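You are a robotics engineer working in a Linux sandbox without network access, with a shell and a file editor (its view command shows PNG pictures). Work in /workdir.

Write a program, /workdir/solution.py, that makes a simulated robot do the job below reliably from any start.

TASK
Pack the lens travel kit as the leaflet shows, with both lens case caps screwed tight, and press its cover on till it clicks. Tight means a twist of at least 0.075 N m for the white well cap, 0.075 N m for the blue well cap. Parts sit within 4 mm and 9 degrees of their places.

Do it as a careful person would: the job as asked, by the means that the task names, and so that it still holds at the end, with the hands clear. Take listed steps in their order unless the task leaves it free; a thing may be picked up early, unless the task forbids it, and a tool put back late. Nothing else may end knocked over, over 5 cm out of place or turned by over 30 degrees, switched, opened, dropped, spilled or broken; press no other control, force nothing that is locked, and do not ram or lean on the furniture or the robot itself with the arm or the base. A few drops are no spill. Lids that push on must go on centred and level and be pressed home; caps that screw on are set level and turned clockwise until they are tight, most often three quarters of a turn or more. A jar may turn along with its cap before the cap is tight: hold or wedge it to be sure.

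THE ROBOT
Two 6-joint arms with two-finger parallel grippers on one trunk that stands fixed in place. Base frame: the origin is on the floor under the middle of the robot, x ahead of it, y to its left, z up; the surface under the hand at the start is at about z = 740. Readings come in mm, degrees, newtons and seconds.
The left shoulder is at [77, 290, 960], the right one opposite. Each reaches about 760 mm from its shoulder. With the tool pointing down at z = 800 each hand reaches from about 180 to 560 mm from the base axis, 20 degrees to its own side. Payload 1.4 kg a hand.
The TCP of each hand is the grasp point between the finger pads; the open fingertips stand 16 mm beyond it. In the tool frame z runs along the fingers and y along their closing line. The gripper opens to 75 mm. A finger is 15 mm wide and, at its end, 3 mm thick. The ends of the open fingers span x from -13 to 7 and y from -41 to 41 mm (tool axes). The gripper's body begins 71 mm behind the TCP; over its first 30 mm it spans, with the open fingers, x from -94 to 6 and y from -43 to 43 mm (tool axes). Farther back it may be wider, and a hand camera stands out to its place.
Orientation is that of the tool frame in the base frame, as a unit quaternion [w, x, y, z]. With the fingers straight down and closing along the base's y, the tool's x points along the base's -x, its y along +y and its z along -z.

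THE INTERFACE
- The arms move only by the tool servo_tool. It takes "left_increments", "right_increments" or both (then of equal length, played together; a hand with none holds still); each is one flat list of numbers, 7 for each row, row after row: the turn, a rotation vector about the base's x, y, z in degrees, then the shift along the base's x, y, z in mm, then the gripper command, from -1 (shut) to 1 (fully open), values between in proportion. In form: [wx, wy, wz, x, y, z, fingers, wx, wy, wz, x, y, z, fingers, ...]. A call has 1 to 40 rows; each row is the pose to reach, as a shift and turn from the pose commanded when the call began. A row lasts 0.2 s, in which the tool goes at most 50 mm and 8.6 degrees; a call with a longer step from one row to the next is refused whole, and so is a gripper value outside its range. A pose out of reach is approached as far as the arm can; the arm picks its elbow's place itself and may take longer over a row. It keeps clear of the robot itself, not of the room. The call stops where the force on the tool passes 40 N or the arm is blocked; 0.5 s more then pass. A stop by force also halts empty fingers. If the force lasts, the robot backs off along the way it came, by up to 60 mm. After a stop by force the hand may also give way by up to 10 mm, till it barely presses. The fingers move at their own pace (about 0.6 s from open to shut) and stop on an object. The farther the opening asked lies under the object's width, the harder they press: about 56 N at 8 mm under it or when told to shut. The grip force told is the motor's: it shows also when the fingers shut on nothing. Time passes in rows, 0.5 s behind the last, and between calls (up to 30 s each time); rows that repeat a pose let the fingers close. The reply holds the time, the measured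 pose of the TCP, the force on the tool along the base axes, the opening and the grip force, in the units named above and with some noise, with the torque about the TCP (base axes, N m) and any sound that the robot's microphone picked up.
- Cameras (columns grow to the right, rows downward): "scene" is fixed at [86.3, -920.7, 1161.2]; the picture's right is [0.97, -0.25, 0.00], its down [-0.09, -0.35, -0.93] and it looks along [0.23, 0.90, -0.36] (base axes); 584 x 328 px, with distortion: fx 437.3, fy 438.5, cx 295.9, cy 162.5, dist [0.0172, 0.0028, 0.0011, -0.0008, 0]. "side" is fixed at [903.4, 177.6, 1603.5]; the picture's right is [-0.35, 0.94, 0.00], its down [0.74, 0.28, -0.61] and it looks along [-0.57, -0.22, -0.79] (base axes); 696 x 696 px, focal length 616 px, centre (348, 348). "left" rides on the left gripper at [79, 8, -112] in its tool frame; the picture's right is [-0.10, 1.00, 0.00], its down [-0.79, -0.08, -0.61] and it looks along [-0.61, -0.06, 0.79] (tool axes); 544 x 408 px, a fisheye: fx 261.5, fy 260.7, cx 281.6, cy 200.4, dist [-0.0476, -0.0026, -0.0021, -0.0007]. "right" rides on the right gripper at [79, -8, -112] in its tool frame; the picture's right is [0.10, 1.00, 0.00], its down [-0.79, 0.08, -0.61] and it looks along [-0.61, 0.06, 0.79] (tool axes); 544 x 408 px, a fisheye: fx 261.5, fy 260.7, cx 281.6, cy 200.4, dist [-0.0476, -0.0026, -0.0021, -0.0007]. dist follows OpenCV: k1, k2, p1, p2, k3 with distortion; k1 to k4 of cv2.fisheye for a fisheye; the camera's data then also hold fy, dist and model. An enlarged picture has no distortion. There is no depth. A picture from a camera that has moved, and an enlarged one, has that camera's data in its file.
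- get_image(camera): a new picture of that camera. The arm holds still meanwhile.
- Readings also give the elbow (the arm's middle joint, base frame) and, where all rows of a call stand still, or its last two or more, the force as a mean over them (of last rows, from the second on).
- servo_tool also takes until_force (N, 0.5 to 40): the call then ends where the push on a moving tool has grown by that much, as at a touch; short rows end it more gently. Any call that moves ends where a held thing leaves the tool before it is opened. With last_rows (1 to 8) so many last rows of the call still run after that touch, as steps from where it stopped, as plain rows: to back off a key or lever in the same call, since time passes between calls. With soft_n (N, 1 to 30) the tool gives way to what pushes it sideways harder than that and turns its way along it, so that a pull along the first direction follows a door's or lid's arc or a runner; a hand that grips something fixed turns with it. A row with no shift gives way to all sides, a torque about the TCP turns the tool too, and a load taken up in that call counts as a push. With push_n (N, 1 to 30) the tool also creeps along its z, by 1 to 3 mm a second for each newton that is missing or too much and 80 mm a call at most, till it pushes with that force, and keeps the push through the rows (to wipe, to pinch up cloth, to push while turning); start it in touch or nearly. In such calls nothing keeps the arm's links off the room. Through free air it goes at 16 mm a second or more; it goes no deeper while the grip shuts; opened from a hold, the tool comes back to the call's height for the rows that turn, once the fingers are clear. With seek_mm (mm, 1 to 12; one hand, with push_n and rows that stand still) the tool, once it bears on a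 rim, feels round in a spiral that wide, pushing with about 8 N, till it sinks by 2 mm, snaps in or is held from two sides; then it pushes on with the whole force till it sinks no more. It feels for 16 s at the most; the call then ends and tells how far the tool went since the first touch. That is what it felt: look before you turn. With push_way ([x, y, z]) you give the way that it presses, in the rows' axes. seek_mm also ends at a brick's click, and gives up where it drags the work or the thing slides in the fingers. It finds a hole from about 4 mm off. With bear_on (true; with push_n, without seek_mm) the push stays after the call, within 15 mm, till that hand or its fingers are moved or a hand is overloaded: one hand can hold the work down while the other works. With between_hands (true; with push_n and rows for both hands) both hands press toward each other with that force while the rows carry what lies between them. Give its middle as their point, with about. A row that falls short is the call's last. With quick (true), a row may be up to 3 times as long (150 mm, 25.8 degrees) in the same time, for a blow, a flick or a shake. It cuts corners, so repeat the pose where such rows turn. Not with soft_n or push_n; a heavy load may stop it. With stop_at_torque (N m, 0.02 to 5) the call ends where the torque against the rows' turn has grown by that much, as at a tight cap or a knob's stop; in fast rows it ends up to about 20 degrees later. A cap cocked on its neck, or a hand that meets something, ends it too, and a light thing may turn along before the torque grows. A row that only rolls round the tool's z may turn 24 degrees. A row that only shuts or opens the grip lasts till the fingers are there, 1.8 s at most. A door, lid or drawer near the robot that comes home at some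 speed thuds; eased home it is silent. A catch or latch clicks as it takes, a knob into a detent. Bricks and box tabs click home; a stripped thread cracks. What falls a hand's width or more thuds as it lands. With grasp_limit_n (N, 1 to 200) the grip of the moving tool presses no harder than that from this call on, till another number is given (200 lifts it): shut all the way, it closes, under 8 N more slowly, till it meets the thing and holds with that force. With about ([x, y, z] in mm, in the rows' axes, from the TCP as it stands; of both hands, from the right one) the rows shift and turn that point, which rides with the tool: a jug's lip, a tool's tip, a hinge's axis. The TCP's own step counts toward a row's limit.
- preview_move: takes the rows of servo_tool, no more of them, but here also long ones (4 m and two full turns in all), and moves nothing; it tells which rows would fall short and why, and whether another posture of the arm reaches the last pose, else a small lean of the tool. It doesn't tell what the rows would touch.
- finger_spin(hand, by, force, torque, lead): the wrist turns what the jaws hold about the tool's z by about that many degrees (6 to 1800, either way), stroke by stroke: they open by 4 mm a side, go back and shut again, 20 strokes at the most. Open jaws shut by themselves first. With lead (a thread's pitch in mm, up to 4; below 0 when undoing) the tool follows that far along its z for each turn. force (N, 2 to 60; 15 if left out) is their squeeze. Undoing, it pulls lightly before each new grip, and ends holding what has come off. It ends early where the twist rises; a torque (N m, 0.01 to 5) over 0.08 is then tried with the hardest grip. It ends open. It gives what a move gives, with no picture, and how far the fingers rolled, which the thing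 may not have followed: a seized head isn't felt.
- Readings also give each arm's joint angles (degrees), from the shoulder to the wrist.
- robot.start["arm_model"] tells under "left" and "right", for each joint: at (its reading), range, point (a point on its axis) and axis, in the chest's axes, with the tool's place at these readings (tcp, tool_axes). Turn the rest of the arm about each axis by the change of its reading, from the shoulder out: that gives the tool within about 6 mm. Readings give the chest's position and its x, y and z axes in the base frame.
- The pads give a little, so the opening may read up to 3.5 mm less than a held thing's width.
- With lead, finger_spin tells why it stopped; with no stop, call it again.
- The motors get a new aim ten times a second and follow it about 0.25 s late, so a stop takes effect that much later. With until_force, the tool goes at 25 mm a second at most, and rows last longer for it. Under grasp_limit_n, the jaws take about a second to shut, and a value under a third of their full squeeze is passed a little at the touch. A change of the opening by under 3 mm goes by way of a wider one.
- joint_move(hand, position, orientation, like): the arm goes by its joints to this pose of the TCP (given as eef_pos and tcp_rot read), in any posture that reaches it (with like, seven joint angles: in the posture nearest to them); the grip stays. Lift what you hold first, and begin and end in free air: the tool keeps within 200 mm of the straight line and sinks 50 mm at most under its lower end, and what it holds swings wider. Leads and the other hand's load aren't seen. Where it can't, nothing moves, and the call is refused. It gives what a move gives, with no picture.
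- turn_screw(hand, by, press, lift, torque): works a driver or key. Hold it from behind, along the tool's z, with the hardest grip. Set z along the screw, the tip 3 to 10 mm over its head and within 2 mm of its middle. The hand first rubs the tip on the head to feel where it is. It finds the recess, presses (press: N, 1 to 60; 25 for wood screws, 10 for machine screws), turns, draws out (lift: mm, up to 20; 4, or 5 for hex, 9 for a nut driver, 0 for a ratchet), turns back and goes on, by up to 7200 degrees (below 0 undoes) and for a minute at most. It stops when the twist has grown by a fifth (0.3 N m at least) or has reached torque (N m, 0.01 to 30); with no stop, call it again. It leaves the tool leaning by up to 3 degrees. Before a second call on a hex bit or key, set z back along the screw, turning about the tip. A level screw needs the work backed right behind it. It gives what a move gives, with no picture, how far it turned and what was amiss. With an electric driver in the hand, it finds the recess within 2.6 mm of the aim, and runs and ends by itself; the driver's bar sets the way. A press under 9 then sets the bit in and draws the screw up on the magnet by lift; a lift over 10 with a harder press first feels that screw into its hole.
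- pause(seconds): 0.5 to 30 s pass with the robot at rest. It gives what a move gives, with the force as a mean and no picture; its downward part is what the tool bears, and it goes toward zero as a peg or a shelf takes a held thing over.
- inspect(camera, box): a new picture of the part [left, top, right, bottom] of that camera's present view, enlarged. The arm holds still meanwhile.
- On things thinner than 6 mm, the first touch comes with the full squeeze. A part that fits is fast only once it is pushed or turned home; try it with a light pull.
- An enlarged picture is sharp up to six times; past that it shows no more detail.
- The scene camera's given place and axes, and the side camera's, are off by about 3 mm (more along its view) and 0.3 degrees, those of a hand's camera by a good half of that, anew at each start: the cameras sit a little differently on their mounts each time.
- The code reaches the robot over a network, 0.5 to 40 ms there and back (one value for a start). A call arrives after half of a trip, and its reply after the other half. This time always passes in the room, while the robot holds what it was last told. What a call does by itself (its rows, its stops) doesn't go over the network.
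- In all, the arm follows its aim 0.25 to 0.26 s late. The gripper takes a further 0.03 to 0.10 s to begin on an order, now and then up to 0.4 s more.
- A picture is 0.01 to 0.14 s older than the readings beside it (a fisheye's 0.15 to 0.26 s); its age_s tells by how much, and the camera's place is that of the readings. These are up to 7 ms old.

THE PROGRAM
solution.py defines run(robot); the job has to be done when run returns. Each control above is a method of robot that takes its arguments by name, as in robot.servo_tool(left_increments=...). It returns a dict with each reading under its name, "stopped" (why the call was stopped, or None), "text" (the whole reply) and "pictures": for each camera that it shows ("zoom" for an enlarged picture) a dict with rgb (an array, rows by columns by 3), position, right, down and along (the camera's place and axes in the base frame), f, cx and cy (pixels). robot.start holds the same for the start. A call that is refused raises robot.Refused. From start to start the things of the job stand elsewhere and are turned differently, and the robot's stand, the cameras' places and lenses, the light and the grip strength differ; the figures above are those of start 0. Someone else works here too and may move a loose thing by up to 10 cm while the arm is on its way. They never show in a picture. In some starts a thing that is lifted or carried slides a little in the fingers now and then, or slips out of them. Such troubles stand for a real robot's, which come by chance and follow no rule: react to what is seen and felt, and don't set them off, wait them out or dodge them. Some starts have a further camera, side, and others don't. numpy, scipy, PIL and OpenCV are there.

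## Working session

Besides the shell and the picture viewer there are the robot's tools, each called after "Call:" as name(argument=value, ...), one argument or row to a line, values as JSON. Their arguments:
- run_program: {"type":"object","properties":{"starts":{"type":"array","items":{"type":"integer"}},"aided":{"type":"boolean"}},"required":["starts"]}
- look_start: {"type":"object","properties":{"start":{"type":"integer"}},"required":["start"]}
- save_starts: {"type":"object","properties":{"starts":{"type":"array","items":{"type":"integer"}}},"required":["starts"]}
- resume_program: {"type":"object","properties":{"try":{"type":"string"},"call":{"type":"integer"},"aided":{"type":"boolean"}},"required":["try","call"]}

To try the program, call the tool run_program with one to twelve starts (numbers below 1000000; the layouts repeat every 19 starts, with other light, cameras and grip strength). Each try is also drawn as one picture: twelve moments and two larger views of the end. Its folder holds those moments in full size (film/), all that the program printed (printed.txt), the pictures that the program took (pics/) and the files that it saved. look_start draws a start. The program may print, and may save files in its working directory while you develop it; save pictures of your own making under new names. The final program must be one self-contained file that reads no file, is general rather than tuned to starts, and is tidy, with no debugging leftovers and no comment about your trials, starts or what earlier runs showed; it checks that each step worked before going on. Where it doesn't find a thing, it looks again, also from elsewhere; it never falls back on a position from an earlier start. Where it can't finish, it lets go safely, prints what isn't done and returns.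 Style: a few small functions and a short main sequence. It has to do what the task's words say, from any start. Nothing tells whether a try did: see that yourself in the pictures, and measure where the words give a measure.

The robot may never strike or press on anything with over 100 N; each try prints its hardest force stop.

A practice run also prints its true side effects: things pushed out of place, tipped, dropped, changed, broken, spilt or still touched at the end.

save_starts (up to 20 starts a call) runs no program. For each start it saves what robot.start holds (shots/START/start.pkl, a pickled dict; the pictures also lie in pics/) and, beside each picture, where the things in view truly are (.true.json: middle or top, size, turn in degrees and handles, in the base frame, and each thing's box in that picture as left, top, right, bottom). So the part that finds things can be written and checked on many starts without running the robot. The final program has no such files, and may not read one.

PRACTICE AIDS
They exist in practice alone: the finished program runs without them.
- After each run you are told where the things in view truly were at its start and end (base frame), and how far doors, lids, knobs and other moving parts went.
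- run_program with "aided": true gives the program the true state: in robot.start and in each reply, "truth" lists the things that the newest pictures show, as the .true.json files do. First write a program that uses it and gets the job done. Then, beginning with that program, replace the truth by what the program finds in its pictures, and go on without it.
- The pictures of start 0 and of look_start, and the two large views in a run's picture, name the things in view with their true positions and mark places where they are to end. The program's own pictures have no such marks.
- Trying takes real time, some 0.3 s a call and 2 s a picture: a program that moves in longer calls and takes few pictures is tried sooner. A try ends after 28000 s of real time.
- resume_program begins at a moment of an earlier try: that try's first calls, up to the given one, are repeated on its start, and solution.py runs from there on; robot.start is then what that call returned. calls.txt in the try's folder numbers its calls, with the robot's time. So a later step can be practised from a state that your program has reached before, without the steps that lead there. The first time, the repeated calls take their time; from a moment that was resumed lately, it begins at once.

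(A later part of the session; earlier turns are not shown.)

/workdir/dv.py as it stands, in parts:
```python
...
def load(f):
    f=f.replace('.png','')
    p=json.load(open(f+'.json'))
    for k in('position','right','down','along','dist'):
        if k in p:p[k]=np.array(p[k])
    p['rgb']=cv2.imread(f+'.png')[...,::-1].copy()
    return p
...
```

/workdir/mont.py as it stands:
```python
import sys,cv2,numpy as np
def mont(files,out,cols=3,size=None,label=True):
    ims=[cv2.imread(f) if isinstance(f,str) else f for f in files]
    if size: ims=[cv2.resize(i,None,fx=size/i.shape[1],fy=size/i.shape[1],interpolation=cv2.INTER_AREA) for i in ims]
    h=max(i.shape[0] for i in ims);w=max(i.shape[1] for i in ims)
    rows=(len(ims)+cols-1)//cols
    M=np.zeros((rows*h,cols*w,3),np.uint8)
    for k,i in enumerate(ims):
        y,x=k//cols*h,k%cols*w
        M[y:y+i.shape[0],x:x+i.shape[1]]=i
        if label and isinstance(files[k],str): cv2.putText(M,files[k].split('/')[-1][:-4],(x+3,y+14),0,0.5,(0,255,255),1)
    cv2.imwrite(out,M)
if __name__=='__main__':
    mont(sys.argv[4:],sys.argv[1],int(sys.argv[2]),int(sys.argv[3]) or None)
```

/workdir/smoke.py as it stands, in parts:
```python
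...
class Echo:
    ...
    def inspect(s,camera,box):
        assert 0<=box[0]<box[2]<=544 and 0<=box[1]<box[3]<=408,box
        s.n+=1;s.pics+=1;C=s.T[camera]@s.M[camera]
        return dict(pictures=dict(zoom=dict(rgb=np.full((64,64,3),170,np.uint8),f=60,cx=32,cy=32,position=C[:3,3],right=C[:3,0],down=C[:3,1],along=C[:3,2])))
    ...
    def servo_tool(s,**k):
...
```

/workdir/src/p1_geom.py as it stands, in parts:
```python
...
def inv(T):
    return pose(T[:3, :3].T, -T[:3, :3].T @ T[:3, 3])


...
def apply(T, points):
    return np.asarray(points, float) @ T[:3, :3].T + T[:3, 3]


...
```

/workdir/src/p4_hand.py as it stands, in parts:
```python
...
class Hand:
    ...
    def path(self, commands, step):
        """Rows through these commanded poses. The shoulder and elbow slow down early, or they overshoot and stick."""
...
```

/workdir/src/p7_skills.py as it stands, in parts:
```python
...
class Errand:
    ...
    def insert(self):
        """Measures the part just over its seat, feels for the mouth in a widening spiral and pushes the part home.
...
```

```bash
cd /workdir; P=runs/046_start253/pics; python3 mont.py tmp/m.png 6 300 $P/{160,166,174,185,198,211,222,235,248,262,276,293,309,321,333,345,358,368,381,395,396,435,452,465,479,480,485,489}_zoom.png; sed -n 150,400p runs/046_start253/calls.txt | awk '{printf "%s:%s:%s ", $1,$2,substr($4,1,3)}'; sed -n 1310,1429p solution.py
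```

```text
150:242.9:ins 151:247.0:ser 152:248.0:pau 153:248.1:ins 154:250.5:ser 155:251.6:ser 156:252.4:ser 157:253.5:ser 158:255.3:ser 159:256.3:pau 160:256.3:ins 161:260.7:ser 162:261.7:pau 163:261.7:ins 164:264.2:ser 165:265.3:ser 166:266.9:ser 167:267.8:ser 168:269.0:ser 169:270.1:ser 170:271.9:ser 171:272.9:pau 172:272.9:ins 173:277.8:ser 174:278.8:pau 175:278.8:ins 176:281.1:ser 177:282.2:ser 178:283.8:ser 179:284.5:ser 180:285.6:ser 181:287.2:ser 182:288.9:ser 183:290.0:pau 184:290.0:ins 185:294.5:ser 186:295.6:pau 187:295.6:ins 188:298.0:ser 189:299.7:ser 190:300.4:ser 191:301.6:ser 192:303.3:ser 193:304.4:pau 194:304.4:ins 195:308.8:ser 196:309.8:pau 197:309.8:ins 198:312.3:ser 199:313.4:ser 200:315.0:ser 201:315.9:ser 202:317.1:ser 203:318.2:ser 204:319.9:ser 205:321.0:pau 206:321.0:ins 207:325.4:ser 208:326.4:pau 209:326.5:ins 210:328.7:ser 211:330.2:ser 212:331.8:ser 213:333.5:ser 214:334.8:ser 215:336.3:ser 216:338.1:ser 217:339.1:pau 218:339.2:ins 219:343.5:ser 220:344.5:pau 221:344.6:ins 222:346.8:ser 223:349.1:ser 224:350.3:ser 225:351.7:ser 226:355.4:ser 227:356.6:ser 228:357.7:ser 229:359.5:ser 230:360.5:pau 231:360.5:ins 232:365.3:ser 233:366.3:pau 234:366.4:ins 235:368.6:ser 236:371.0:ser 237:372.1:ser 238:373.5:ser 239:375.8:ser 240:377.0:ser 241:378.1:ser 242:379.9:ser 243:380.9:pau 244:380.9:ins 245:385.8:ser 246:386.8:pau 247:386.8:ins 248:389.1:ser 249:391.4:ser 250:392.6:ser 251:394.0:ser 252:397.3:ser 253:398.5:ser 254:399.4:ser 255:401.9:ser 256:402.7:ser 257:403.8:ser 258:405.4:ser 259:406.4:pau 260:406.4:ins 261:412.2:ser 262:413.2:pau 263:413.2:ins 264:415.4:ser 265:417.8:ser 266:419.0:ser 267:420.3:ser 268:430.4:ser 269:433.4:ser 270:434.3:ser 271:435.5:ser 272:437.2:ser 273:438.2:pau 274:438.3:ins 275:446.6:ser 276:447.6:pau 277:447.6:ins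 278:449.9:ser 279:452.2:ser 280:453.4:ser 281:454.1:ser 282:455.7:ser 283:457.4:ser 284:458.4:pau 285:458.5:ins 286:463.2:ser 287:464.3:pau 288:464.3:ins 289:466.5:ser 290:467.7:ser 291:468.9:ser 292:470.8:ser 293:471.9:ser 294:473.1:ser 295:474.8:ser 296:475.9:pau 297:475.9:ins 298:480.4:ser 299:481.5:pau 300:481.5:ins 301:483.7:ser 302:486.1:ser 303:487.7:ser 304:488.6:ser 305:490.1:ser 306:491.9:ser 307:492.9:pau 308:493.0:ins 309:497.6:ser 310:498.6:pau 311:498.6:ins 312:500.8:ser 313:502.5:ser 314:503.9:ser 315:505.8:ser 316:507.0:ser 317:508.5:ser 318:510.3:ser 319:511.3:pau 320:511.3:ins 321:516.0:ser 322:517.0:pau 323:517.0:ins 324:519.2:ser 325:520.4:ser 326:521.2:ser 327:522.3:ser 328:524.0:ser 329:525.1:pau 330:525.1:ins 331:529.5:ser 332:530.5:pau 333:530.5:ins 334:532.8:ser 335:534.4:ser 336:536.0:ser 337:544.7:ser 338:545.5:ser 339:547.0:ser 340:548.8:ser 341:549.8:pau 342:549.9:ins 343:555.2:ser 344:556.2:pau 345:556.3:ins 346:558.3:ser 347:560.3:ser 348:561.4:ser 349:562.8:ser 350:564.1:ser 351:564.8:ser 352:566.0:ser 353:567.7:ser 354:568.8:pau 355:568.8:ins 356:568.9:ins 357:568.9:ins 358:569.0:ins 359:577.0:ser 360:578.1:pau 361:582.2:ser 362:583.3:pau 363:583.3:ins 364:585.1:ser 365:586.1:pau 366:586.1:ins 367:592.7:ser 368:593.7:pau 369:593.8:ins 370:595.5:ser 371:596.6:pau 372:596.6:ins 373:598.8:ser 374:600.8:ser 375:602.4:ser 376:603.8:ser 377:609.6:ser 378:610.6:pau 379:610.6:ins 380:612.0:ser 381:613.8:ser 382:614.8:pau 383:614.9:ins 384:615.0:ins 385:615.0:ins 386:615.1:ins 387:618.5:ser 388:619.4:ser 389:620.3:ser 390:621.5:ser 391:623.0:ser 392:624.0:pau 393:624.1:ins 394:632.3:ser 395:633.4:pau 396:637.9:ser 397:639.0:pau 398:639.0:ins 399:643.0:ser 400:645.4:ser             off = change(self.seat, seen.pose)
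            if seen.support > 0.3:
                part.pose, part.packed = seen.pose, norm(off[:3]) < 8 and norm(off[3:]) < 4
            if part.packed:
                return
            hand.fly(station(hand, *place))
        part.inserted = part.fastening is not None
        raise Trouble('it does not sit in its place')

    def set_down(self, T):
        self.fly(T)
        self.hand.move(*(shift(z=z) @ T @ inv(self.held) for z in (20, -5)), step=8)
        self.let_go()

    def sweep(self, far):
        """Sweeps a far thing nearer with the part, if there is room for that, and puts the part back."""
        place = shift(*far.pose[:3, 3])
        cost, grip, stroke = self.planner.sweep(place)
        if cost > 1000:
            return
        self.approach(grip)
        home, stroke = self.part.pose, inv(far.pose) @ place @ stroke
        self.pick(grip)
        try:
            self.hover(far, stroke[0])
            stroke, far.pose = far.pose @ stroke, None
            self.hand.settle(stroke[0])
            self.hand.move(*stroke[1:], stroke[-2], shift(z=40) @ stroke[-2], step=5)
        finally:
            self.set_down(home)
        self.bench.look_round()

    def deliver(self):
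        """Takes the part into its seat, or to a stopover. If it does not go in, it is put back to be gripped anew."""
        part = self.part
        for _ in range(2):  # An awkward grip is chosen anew after the close look.
            cost, grip, stopover = self.planner.plan()
            if cost > 1000:
                part.pose = None
                raise Trouble('no hand gets at it')
            self.approach(grip)
            if cost < 8:
                break
        home = part.pose
        self.pick(grip)
        if stopover is not None:
            return self.set_down(stopover)
        part.seat = self.planner.best_seat(grip, self.held)
        self.bench.sounds.clear()
        self.carry()
        part.inserted = self.insert()
        if not part.inserted:
            self.set_down(home)
            raise Trouble('it would not go in')

    def finish(self):
        """Makes the inserted part fast, lets go of it and checks it."""
        if self.part.fastening == 'thread':
            self.screw_tight()
        if self.part.fastening == 'click':
            self.press_home()
        self.let_go()
        if self.part.fastening == 'click' and not self.clicked():
            raise Trouble('it popped off again')
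        self.check_seated()


def back_off(hand):
    """Lowers what the hand may hold till it rests, lets go and rises."""
    if hand.opening == 0 and hand.gap > 2:
        for _ in range(25):
            if hand.send(hand.path([shift(z=-8) @ hand.command], 8)) or (hand.reading - hand.command)[2, 3] > 6:
                break
    hand.grip(max(hand.opening, hand.gap + 8))
    hand.send(hand.path([hand.pushing(hand.eased(shift(z=60) @ hand.pose))], 10))


def draw_near(bench, wipes):
    """Before the wipes are packed, they serve to bring bottles within reach that stand too far for a sure grip."""
    for part in [part for part in bench.parts if 'bottle' in part.name] * 2:
        bench.find(part)
        place = part.pose[:3, 3]
        tools = [shift(*place) @ tool_on_part(part.holds[0], bearing(place - hand.base), 70) for hand in bench.hands]
        if all(hand.posture(tool)[1] < 28 for hand, tool in zip(bench.hands, tools)):
            bench.find(wipes)
            Errand(bench, wipes).sweep(part)


def pack(bench, part):
    for _ in range(5):
        try:
            if not part.inserted:
                if part.solids is WIPES:
                    draw_near(bench, part)
                bench.find(part)
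                share_out(bench, part.name)
                errand = Errand(bench, part)
                errand.deliver()
            if part.inserted:
                errand.finish()
        except Trouble as trouble:
            print(f'Trouble with the {part.name}: {trouble}.')
            part.failures.append((bench.working, bench.working.pose))
            back_off(bench.working)
        if part.packed:
            return
    raise Trouble(f'the {part.name} could not be packed')


def run(robot):
    bench = Bench(robot)
    try:
        bench.survey()
        for part in bench.parts:
            pack(bench, part)
        bench.use(None)
        print('The kit is packed and its cover has clicked on.')
    except (Trouble, robot.Refused) as trouble:
        back_off(bench.working)
        print(f'Stopped: {trouble}. Not done:', ', '.join(part.name for part in bench.parts if not part.packed))
```

View /workdir/tmp/m.png

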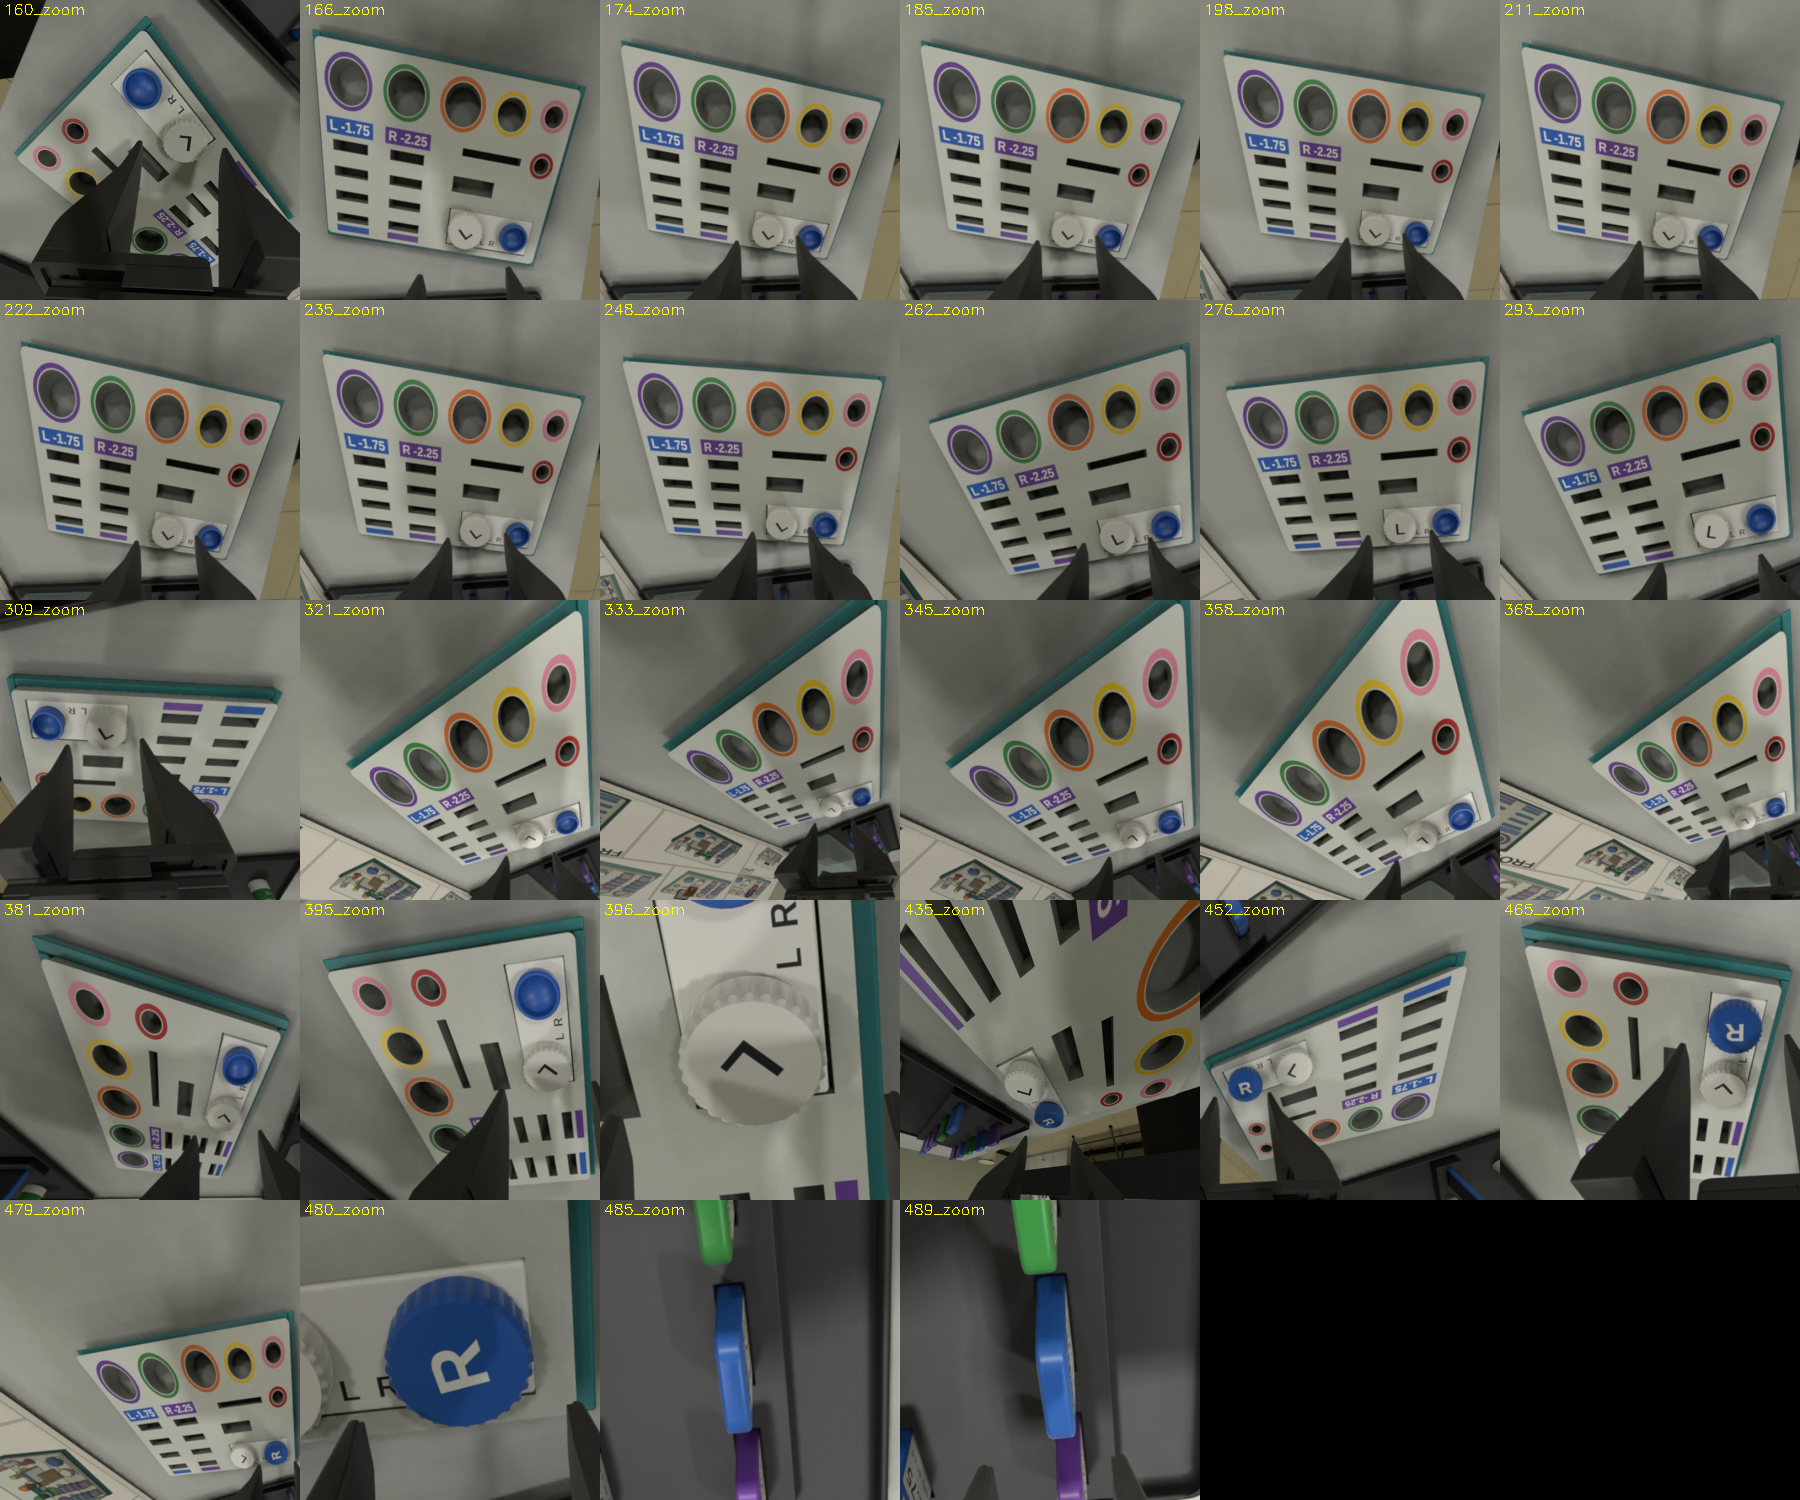

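```bash
cd /workdir; cat runs/046_start253/pics/174_zoom.json; cat > tmp/rect.py <<'E'
import sys,json,cv2,numpy as np
sys.path.insert(0,'/workdir')
from mont import mont
def ring(hsv,lo,hi,smin=70):
    h=hsv[...,0].astype(int)
    m=((h>=lo)&(h<=hi)&(hsv[...,1]>smin)&(hsv[...,2]>50)).astype(np.uint8)
    return m
def rect(f):
    im=cv2.imread(f); c=json.load(open(f[:-4]+'.json'))
    p=np.array(c['position']);R=np.array([c['right'],c['down'],c['along']])
    K=np.array([[c['f'],0,c['cx']],[0,c['f'],c['cy']],[0,0,1]])
    z=Z
    d=R[2]; ctr=p+d*(z-p[2])/d[2]
    s=2.0;N=520
    A=np.array([[0,-1/s,CX+N/2/s-p[0]],[-1/s,0,CY+N/2/s-p[1]],[0,0,z-p[2]]])
    H=K@R@A
    o=cv2.warpPerspective(im,H,(N,N),flags=cv2.WARP_INVERSE_MAP|cv2.INTER_CUBIC)
    cv2.putText(o,f.split('/')[-1][:-9],(3,16),0,0.6,(0,255,255),1)
    return o,ctr
Z=785;CX=CY=0
fs=sys.argv[1:]
CX,CY=np.median([rect(f)[1] for f in fs],axis=0)[:2]
mont([rect(f)[0] for f in fs],'tmp/m.png',5,380)
E
P=runs/046_start253/pics; python3 tmp/rect.py $P/{160,177,188,201,214,225,238,251,265,279,297,312,324,336,348,361,371,384,395,465}_zoom.png
```

```text
(no output)
```

View /workdir/tmp/m.png

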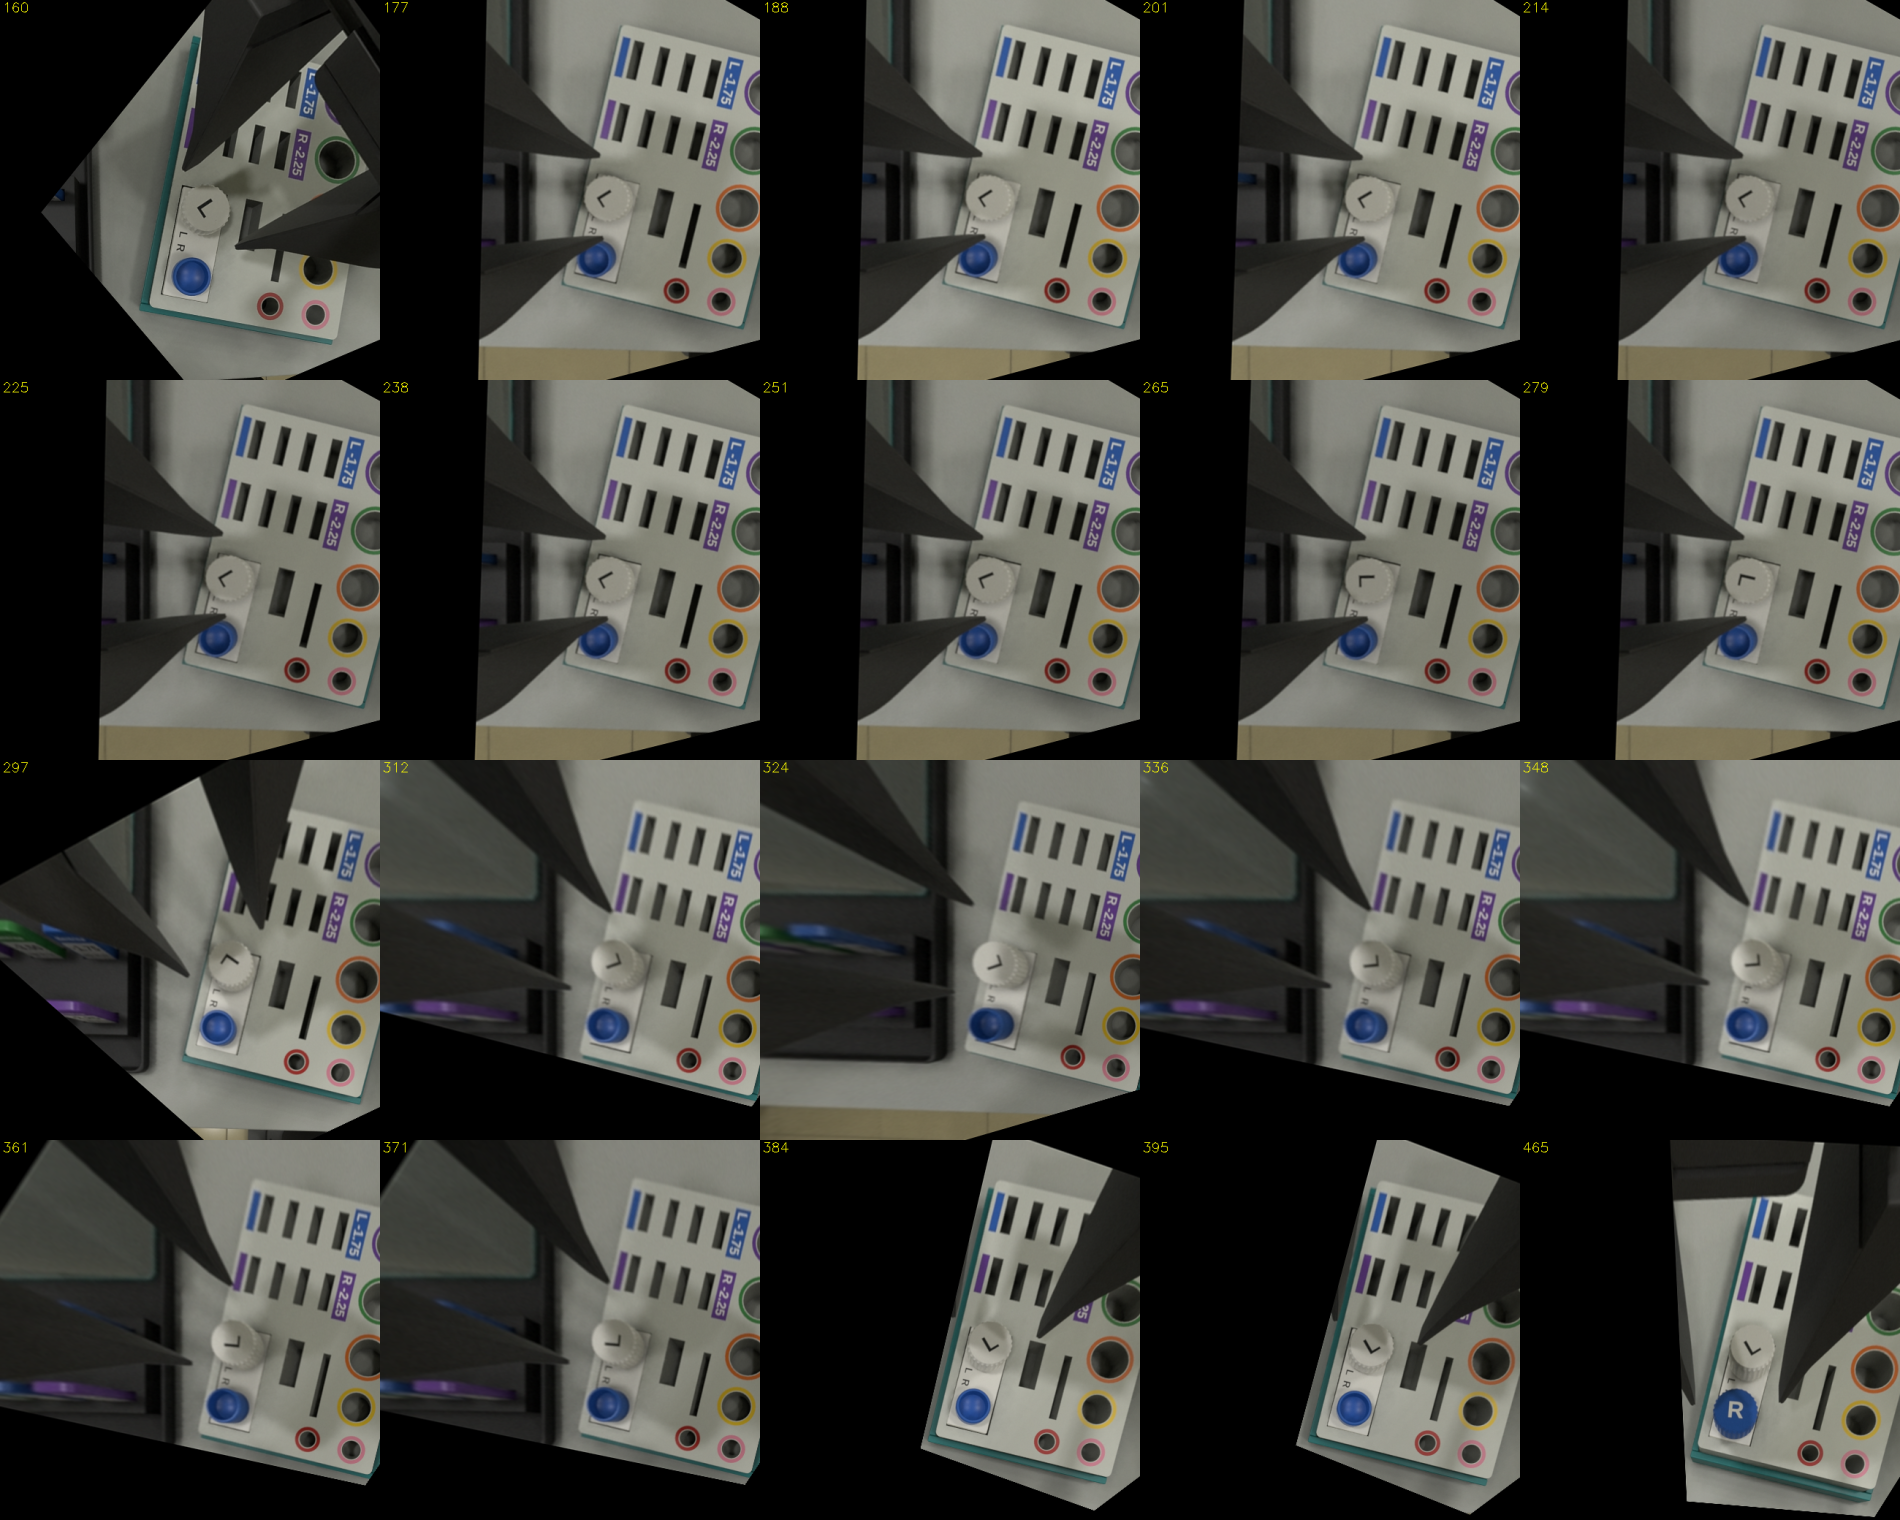

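```bash
cd /workdir; ls runs/046_start253/film; python3 - <<'E'
import glob,os,sys
from mont import mont
import cv2
ims=[]
for d in sorted(glob.glob('runs/046_start*')):
    fs=sorted(glob.glob(d+'/pics/*_zoom.png'),key=lambda f:int(os.path.basename(f).split('_')[0]))
    im=cv2.imread(fs[-4]); im=cv2.resize(im,(470,470)); cv2.putText(im,d[-3:]+' '+os.path.basename(fs[-4]),(3,16),0,0.6,(0,255,255),1); ims.append(im)
mont(ims,'tmp/m.png',4)
E
cat build.sh end.py; cat res.py | head -40
```

```text
00_0s.png
01_44s.png
02_83s.png
03_192s.png
04_265s.png
05_371s.png
06_507s.png
07_696s.png
08_905s.png
09_1115s.png
10_1307s.png
11_1522s.png
#!/bin/bash
# build.sh files... -> development build; build.sh -> final
cd /workdir
if [ -n "$1" ]; then cat src/p[0-9]_*.py "$@" > solution.py; else cat src/p[0-9]_*.py | grep -v '#D$' > solution.py; fi
python3 -m py_compile solution.py

_run2=run
def run(robot):
    _run2(robot)
    raise SystemError('experiment only')
# res.py run call files... : builds a solution.py that continues from that call; restore(robot) -> bench, errand
from st import *
import base64,subprocess,zlib
run,N=sys.argv[1],int(sys.argv[2]);cf=f'tmp/state_{run}_{N}.py'
if not os.path.exists(cf):
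    OBJ={}
    class Stop(Done):
        def __init__(s):
            f=sys._getframe()
            while f:
                if f.f_code.co_filename=='sol':
                    for v in f.f_locals.values(): OBJ[type(v).__name__]=v
                f=f.f_back
    off.Done=Stop;G,F=replay(run,N);b=OBJ['Bench']
    for h in b.hands: h.lens={k:v for k,v in h.lens.items() if k!='rgb'};h.reply={}
    names={id(v):k for k,v in G.items() if isinstance(v,(type,list,range,tuple)) and len(k)>2 and k[0]!='_'};names[id(b.hands[0].robot)]='REC'
    class P(pickle.Pickler):
        def persistent_id(s,o): return names.get(id(o))
    f=io.BytesIO();P(f).dump((b,OBJ.get('Errand')))
    open(cf,'w').write("""

def restore(robot):
    import pickle,base64,zlib,io
    class U(pickle.Unpickler):
        def persistent_load(s,k): return globals()[k]
    return U(io.BytesIO(zlib.decompress(base64.b64decode(%r)))).load()
"""%base64.b64encode(zlib.compress(f.getvalue())))
subprocess.run(['./build.sh',cf,*sys.argv[3:],'rec.py'])

class Echo:
    Refused=Replay.Refused
    def __init__(s,L,n):
        s.start=s.r=unpack([l for l in L[:n+1] if 'time' in l[2]][-1][2]);s.T={k:read_pose(s.r,k) for k in('left','right')};s.pic=unpack([l for l in L[:n+1] if l[0]=='inspect'][-1][2])
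    def inspect(s,**k): return s.pic
    def preview_move(s,**k): return s.r
    def get_image(s,**k): return s.r
    def pause(s,**k): return s.r
    def servo_tool(s,**k):
        s.r=dict(s.r)
        for side in s.T:
```

View /workdir/tmp/m.png

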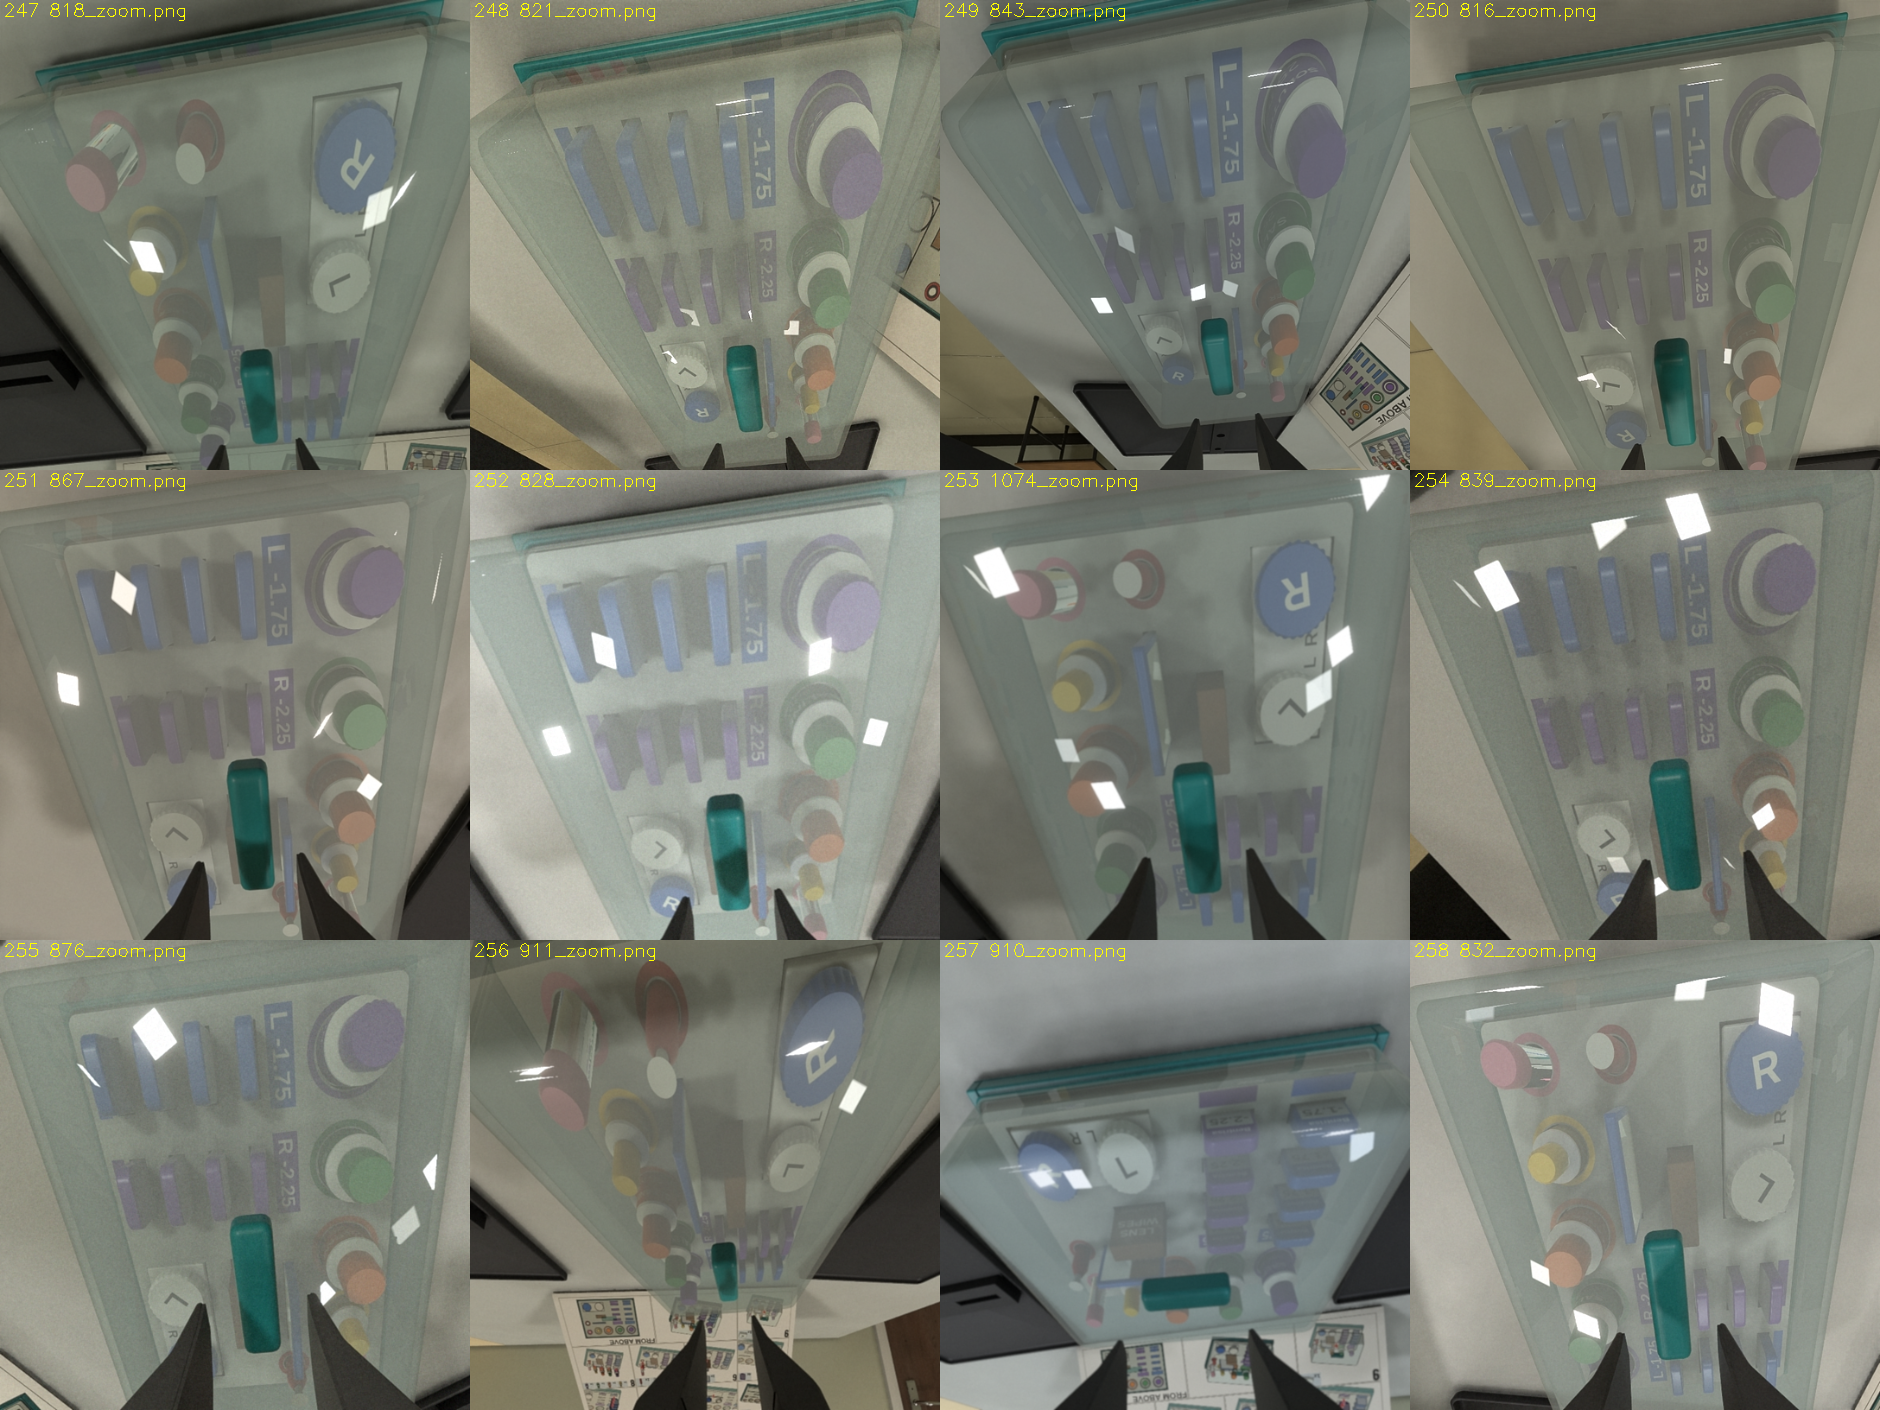

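```bash
cd /workdir; grep -n "def tool_on_part" -A10 solution.py; grep -n "^CAP\|^TIGHT\|Hold(" solution.py | head -20; sed -n 344,353p runs/046_start253/calls.txt; cat > solution.py <<'E'
import numpy as np
from scipy.spatial.transform import Rotation as Ro
def run(robot):
    s=robot.start
    side=min(('left','right'),key=lambda k:s[k+'_eef_pos'][2])
    rot=lambda r:Ro.from_quat(np.roll(r[side+'_tcp_rot'],-1))
    R0=rot(s)
    def show(r,tag): print(tag,'turn',np.degrees((rot(r)*R0.inv()).as_rotvec()).round(1),'T',r[side+'_ft_torque'],'F',r[side+'_force'],'gap',r[side+'_finger_gap'],r.get('stopped'))
    show(s,'start')
    robot.inspect(camera=side,box=[182,100,382,300])
    for k in range(6):
        r=robot.servo_tool(**{side+'_increments':[0,0,-2,0,0,0,-1]+[0,0,-4,0,0,0,-1]*3},about=[float(v) for v in R0.apply([0,0,8])])
        show(r,k)
        robot.inspect(camera=side,box=[182,100,382,300])
    g=(r[side+'_finger_gap']+10)/37.5-1
    robot.servo_tool(**{side+'_increments':[0,0,3,0,0,0,-1]+[0,0,3,0,0,0,g]*4+[0,0,3,0,0,20,g,0,0,3,0,0,50,g]})
    robot.inspect(camera=side,box=[82,0,482,400])
    raise SystemError('experiment only')
E
```

```text
938:def tool_on_part(hold, azimuth, tilt):
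939-    """The tool's pose on a part: its pads on an upright line, the lowest fingertip corner at the hold's height."""
940-    height = hold.tips + hold.bite * math.cos(math.radians(tilt)) + 6.5 * abs(math.sin(math.radians(tilt)))
941-    return shift(hold.x, 0, height) @ turn(z=azimuth) @ turn(y=-tilt) @ DOWN @ shift(0.5, 0, hold.bite - 16)
942-
943-
944-def turned(costs, angle):
945-    """The costs of the grips if the part stands turned by this angle."""
946-    return np.roll(costs, -angle // ROUND.step, axis=-1)
947-
948-
213:    return [Hold(height - below, width, risk=risk, bite=bite)
238:                  [Hold(10, 26, x=-23), Hold(10, 26, x=23)], snug=(1, 1))]
241:                          [Hold(2.5, 32), Hold(5, 32, DIAGONAL, 3), Hold(7, 32, risk=20)], ROUND, fastening='thread'))
244:                          [Hold(29, 7, FLAT, abs(a), skew=a) for a in (0, -6, 6)] + [Hold(27, 28, EDGE, 1)],
247:                   [Hold(45, 5, FLAT), Hold(45, 50, EDGE, 1)], snug=(0, 1), racked=True),
249:                   [Hold(39, 12, FLAT), Hold(39, 36, EDGE, 1)]
250:                   + [Hold(46, 33, FLAT, 15, skew=a) for a in (-45, -25, 25, 45)]
251:                   + [Hold(45, 12, FLAT, RISKY, x) for x in (-12, 12)], FLAT, snug=(1, 1)),
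253:                   [Hold(48, 14)], ROUND, snug=(0, 1), racked=True),
254:              Part('wand', WAND, 'red', (0, 0, 28), (12, 12, 57), (86, 16, -18), [Hold(23, 12)], ROUND, racked=True)]
261:                      [Hold(75.5, 16.5, FLAT), Hold(75.5, 56.5, EDGE, 1)], FLAT, fastening='click'))
935:CAP_PRESS = 10  # N; keeps the lens case wedged in its pocket while a cap is turned
1077:TIGHT = 0.18  # N m; well over what the caps need, as the torque is only reckoned from the motors
344 556.2 s pause
345 556.3 s inspect
346 558.3 s servo_tool
347 560.3 s servo_tool
348 561.4 s servo_tool
349 562.8 s servo_tool
350 564.1 s servo_tool
351 564.8 s servo_tool
352 566.0 s servo_tool
353 567.7 s servo_tool
```

Call:
resume_program(
  try="046_start253",
  call=349,
  aided=true,
)

```text
start 253: the program crashed; ended at 573 s after 15 calls; force stops 0; side effects: none; picture: runs/047_start253/film.png
truly, at the start (base frame, mm): travel kit base middle [365.0, 96.0, 752.0], turned 167.0 degrees; blue lens blister middle [363.0, 435.0, 769.0], turned -90.0 degrees; purple lens blister middle [363.0, 391.0, 769.0], turned -90.0 degrees; purple lens blister middle [363.0, 347.0, 769.0], turned -90.0 degrees; blue lens blister middle [363.0, 259.0, 769.0], turned -90.0 degrees; purple lens blister middle [311.0, 435.0, 769.0], turned -90.0 degrees; blue lens blister middle [311.0, 391.0, 769.0], turned -90.0 degrees; blue lens blister middle [311.0, 303.0, 769.0], turned -90.0 degrees; purple lens blister middle [311.0, 259.0, 769.0], turned -90.0 degrees; sealed solution bottle middle [432.0, -304.0, 779.0], turned 89.0 degrees; sealed saline bottle middle [540.0, -181.0, 779.0], turned -131.0 degrees; sealed cleaner bottle middle [586.0, -393.0,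 775.0], turned -17.0 degrees; sealed drops bottle middle [322.0, -355.0, 770.0], turned 57.0 degrees; tweezers tube middle [465.0, -233.0, 779.0], turned -90.0 degrees; lens wand middle [465.0, -298.0, 774.0], turned -90.0 degrees; pocket mirror middle [465.0, -153.0, 778.0], turned -90.0 degrees
truly, at the end (base frame, mm): travel kit base middle [350.0, 92.0, 752.0], turned 153.0 degrees; blue lens blister middle [363.0, 435.0, 769.0], turned -90.0 degrees; purple lens blister middle [363.0, 391.0, 769.0], turned -90.0 degrees; purple lens blister middle [363.0, 347.0, 769.0], turned -90.0 degrees; blue lens blister middle [363.0, 259.0, 769.0], turned -90.0 degrees; purple lens blister middle [311.0, 435.0, 769.0], turned -90.0 degrees; blue lens blister middle [311.0, 391.0, 769.0], turned -90.0 degrees; blue lens blister middle [311.0, 303.0, 769.0], turned -90.0 degrees; purple lens blister middle [311.0, 259.0, 769.0], turned -90.0 degrees; sealed solution bottle middle [432.0, -304.0, 779.0], turned 89.0 degrees; sealed saline bottle middle [540.0, -181.0, 779.0], turned -131.0 degrees; sealed cleaner bottle middle [586.0, -393.0, 775.0], turned -17.0 degrees; sealed drops bottle middle [322.0, -355.0, 770.0], turned 57.0 degrees; tweezers tube middle [465.0, -233.0, 779.0], turned -90.0 degrees; lens wand middle [465.0, -298.0, 774.0], turned -90.0 degrees; pocket mirror middle [465.0, -153.0, 778.0], turned -90.0 degrees
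start turn [0. 0. 0.] T [-0.02, 0.04, 0.08] F [3.9, -2.8, 8.2] gap 30.9 None
0 turn [-0.3  0.  -1.4] T [0.1, -0.03, 0.39] F [0.4, -0.7, 8.2] gap 30.9 None
1 turn [-0.3  0.  -2.1] T [0.0, 0.01, 0.86] F [-1.3, 0.8, 8.0] gap 30.9 None
2 turn [-0.5  0.1 -5.6] T [0.07, 0.05, 0.9] F [-1.0, 0.1, 6.7] gap 30.9 None
3 turn [  0.    0.2 -10.8] T [0.02, 0.02, 0.78] F [-1.9, -0.7, 7.8] gap 30.9 None
4 turn [  0.1   0.1 -13.3] T [0.03, -0.01, 0.99] F [-0.5, -1.2, 8.3] gap 30.9 None
5 turn [  0.1   0.2 -17.2] T [0.04, 0.01, 0.97] F [-0.3, -1.1, 8.4] gap 30.9 None
Traceback (most recent call last):
  File "solution.py", line 18, in run
    raise SystemError('experiment only')
SystemError: experiment only
```

```bash
cd /workdir; ./build.sh; cmp solution.py bak/solution_046.py && echo restored; ls runs | tail -2; ls runs/$(ls runs | tail -1)/pics | grep png | tail -12
```

```text
restored
046_start258
047_start253
391_zoom.png
393_zoom.png
395_zoom.png
397_zoom.png
399_zoom.png
401_zoom.png
403_zoom.png
405_zoom.png
```

```bash
cd /workdir; cmp solution.py runs/046_start258/solution.py && echo "identical to tested build"; grep -n -i "truth\|open(\|imwrite\|pickle\|debug\|#D\|trial\|experiment" solution.py; grep -n "^import\|^from\|print(" solution.py; wc -l solution.py; cat runs/046_start*/printed.txt | sort | uniq -c
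```

```text
identical to tested build
2:import collections
3:import itertools
4:import math
6:import cv2
7:import numpy as np
8:from scipy.linalg import block_diag
9:from scipy.spatial.transform import Rotation
1411:            print(f'Trouble with the {part.name}: {trouble}.')
1426:        print('The kit is packed and its cover has clicked on.')
1429:        print(f'Stopped: {trouble}. Not done:', ', '.join(part.name for part in bench.parts if not part.packed))
1429 solution.py
     12 The kit is packed and its cover has clicked on.
      1 Trouble with the cover: lost sight of the cover.
      1 Trouble with the cover: the left arm was stopped: stopped in row 10 (left hand): the held thing left the tool; the commanded pose is now the measured one.
      1 Trouble with the white cap: it did not get tight.
```

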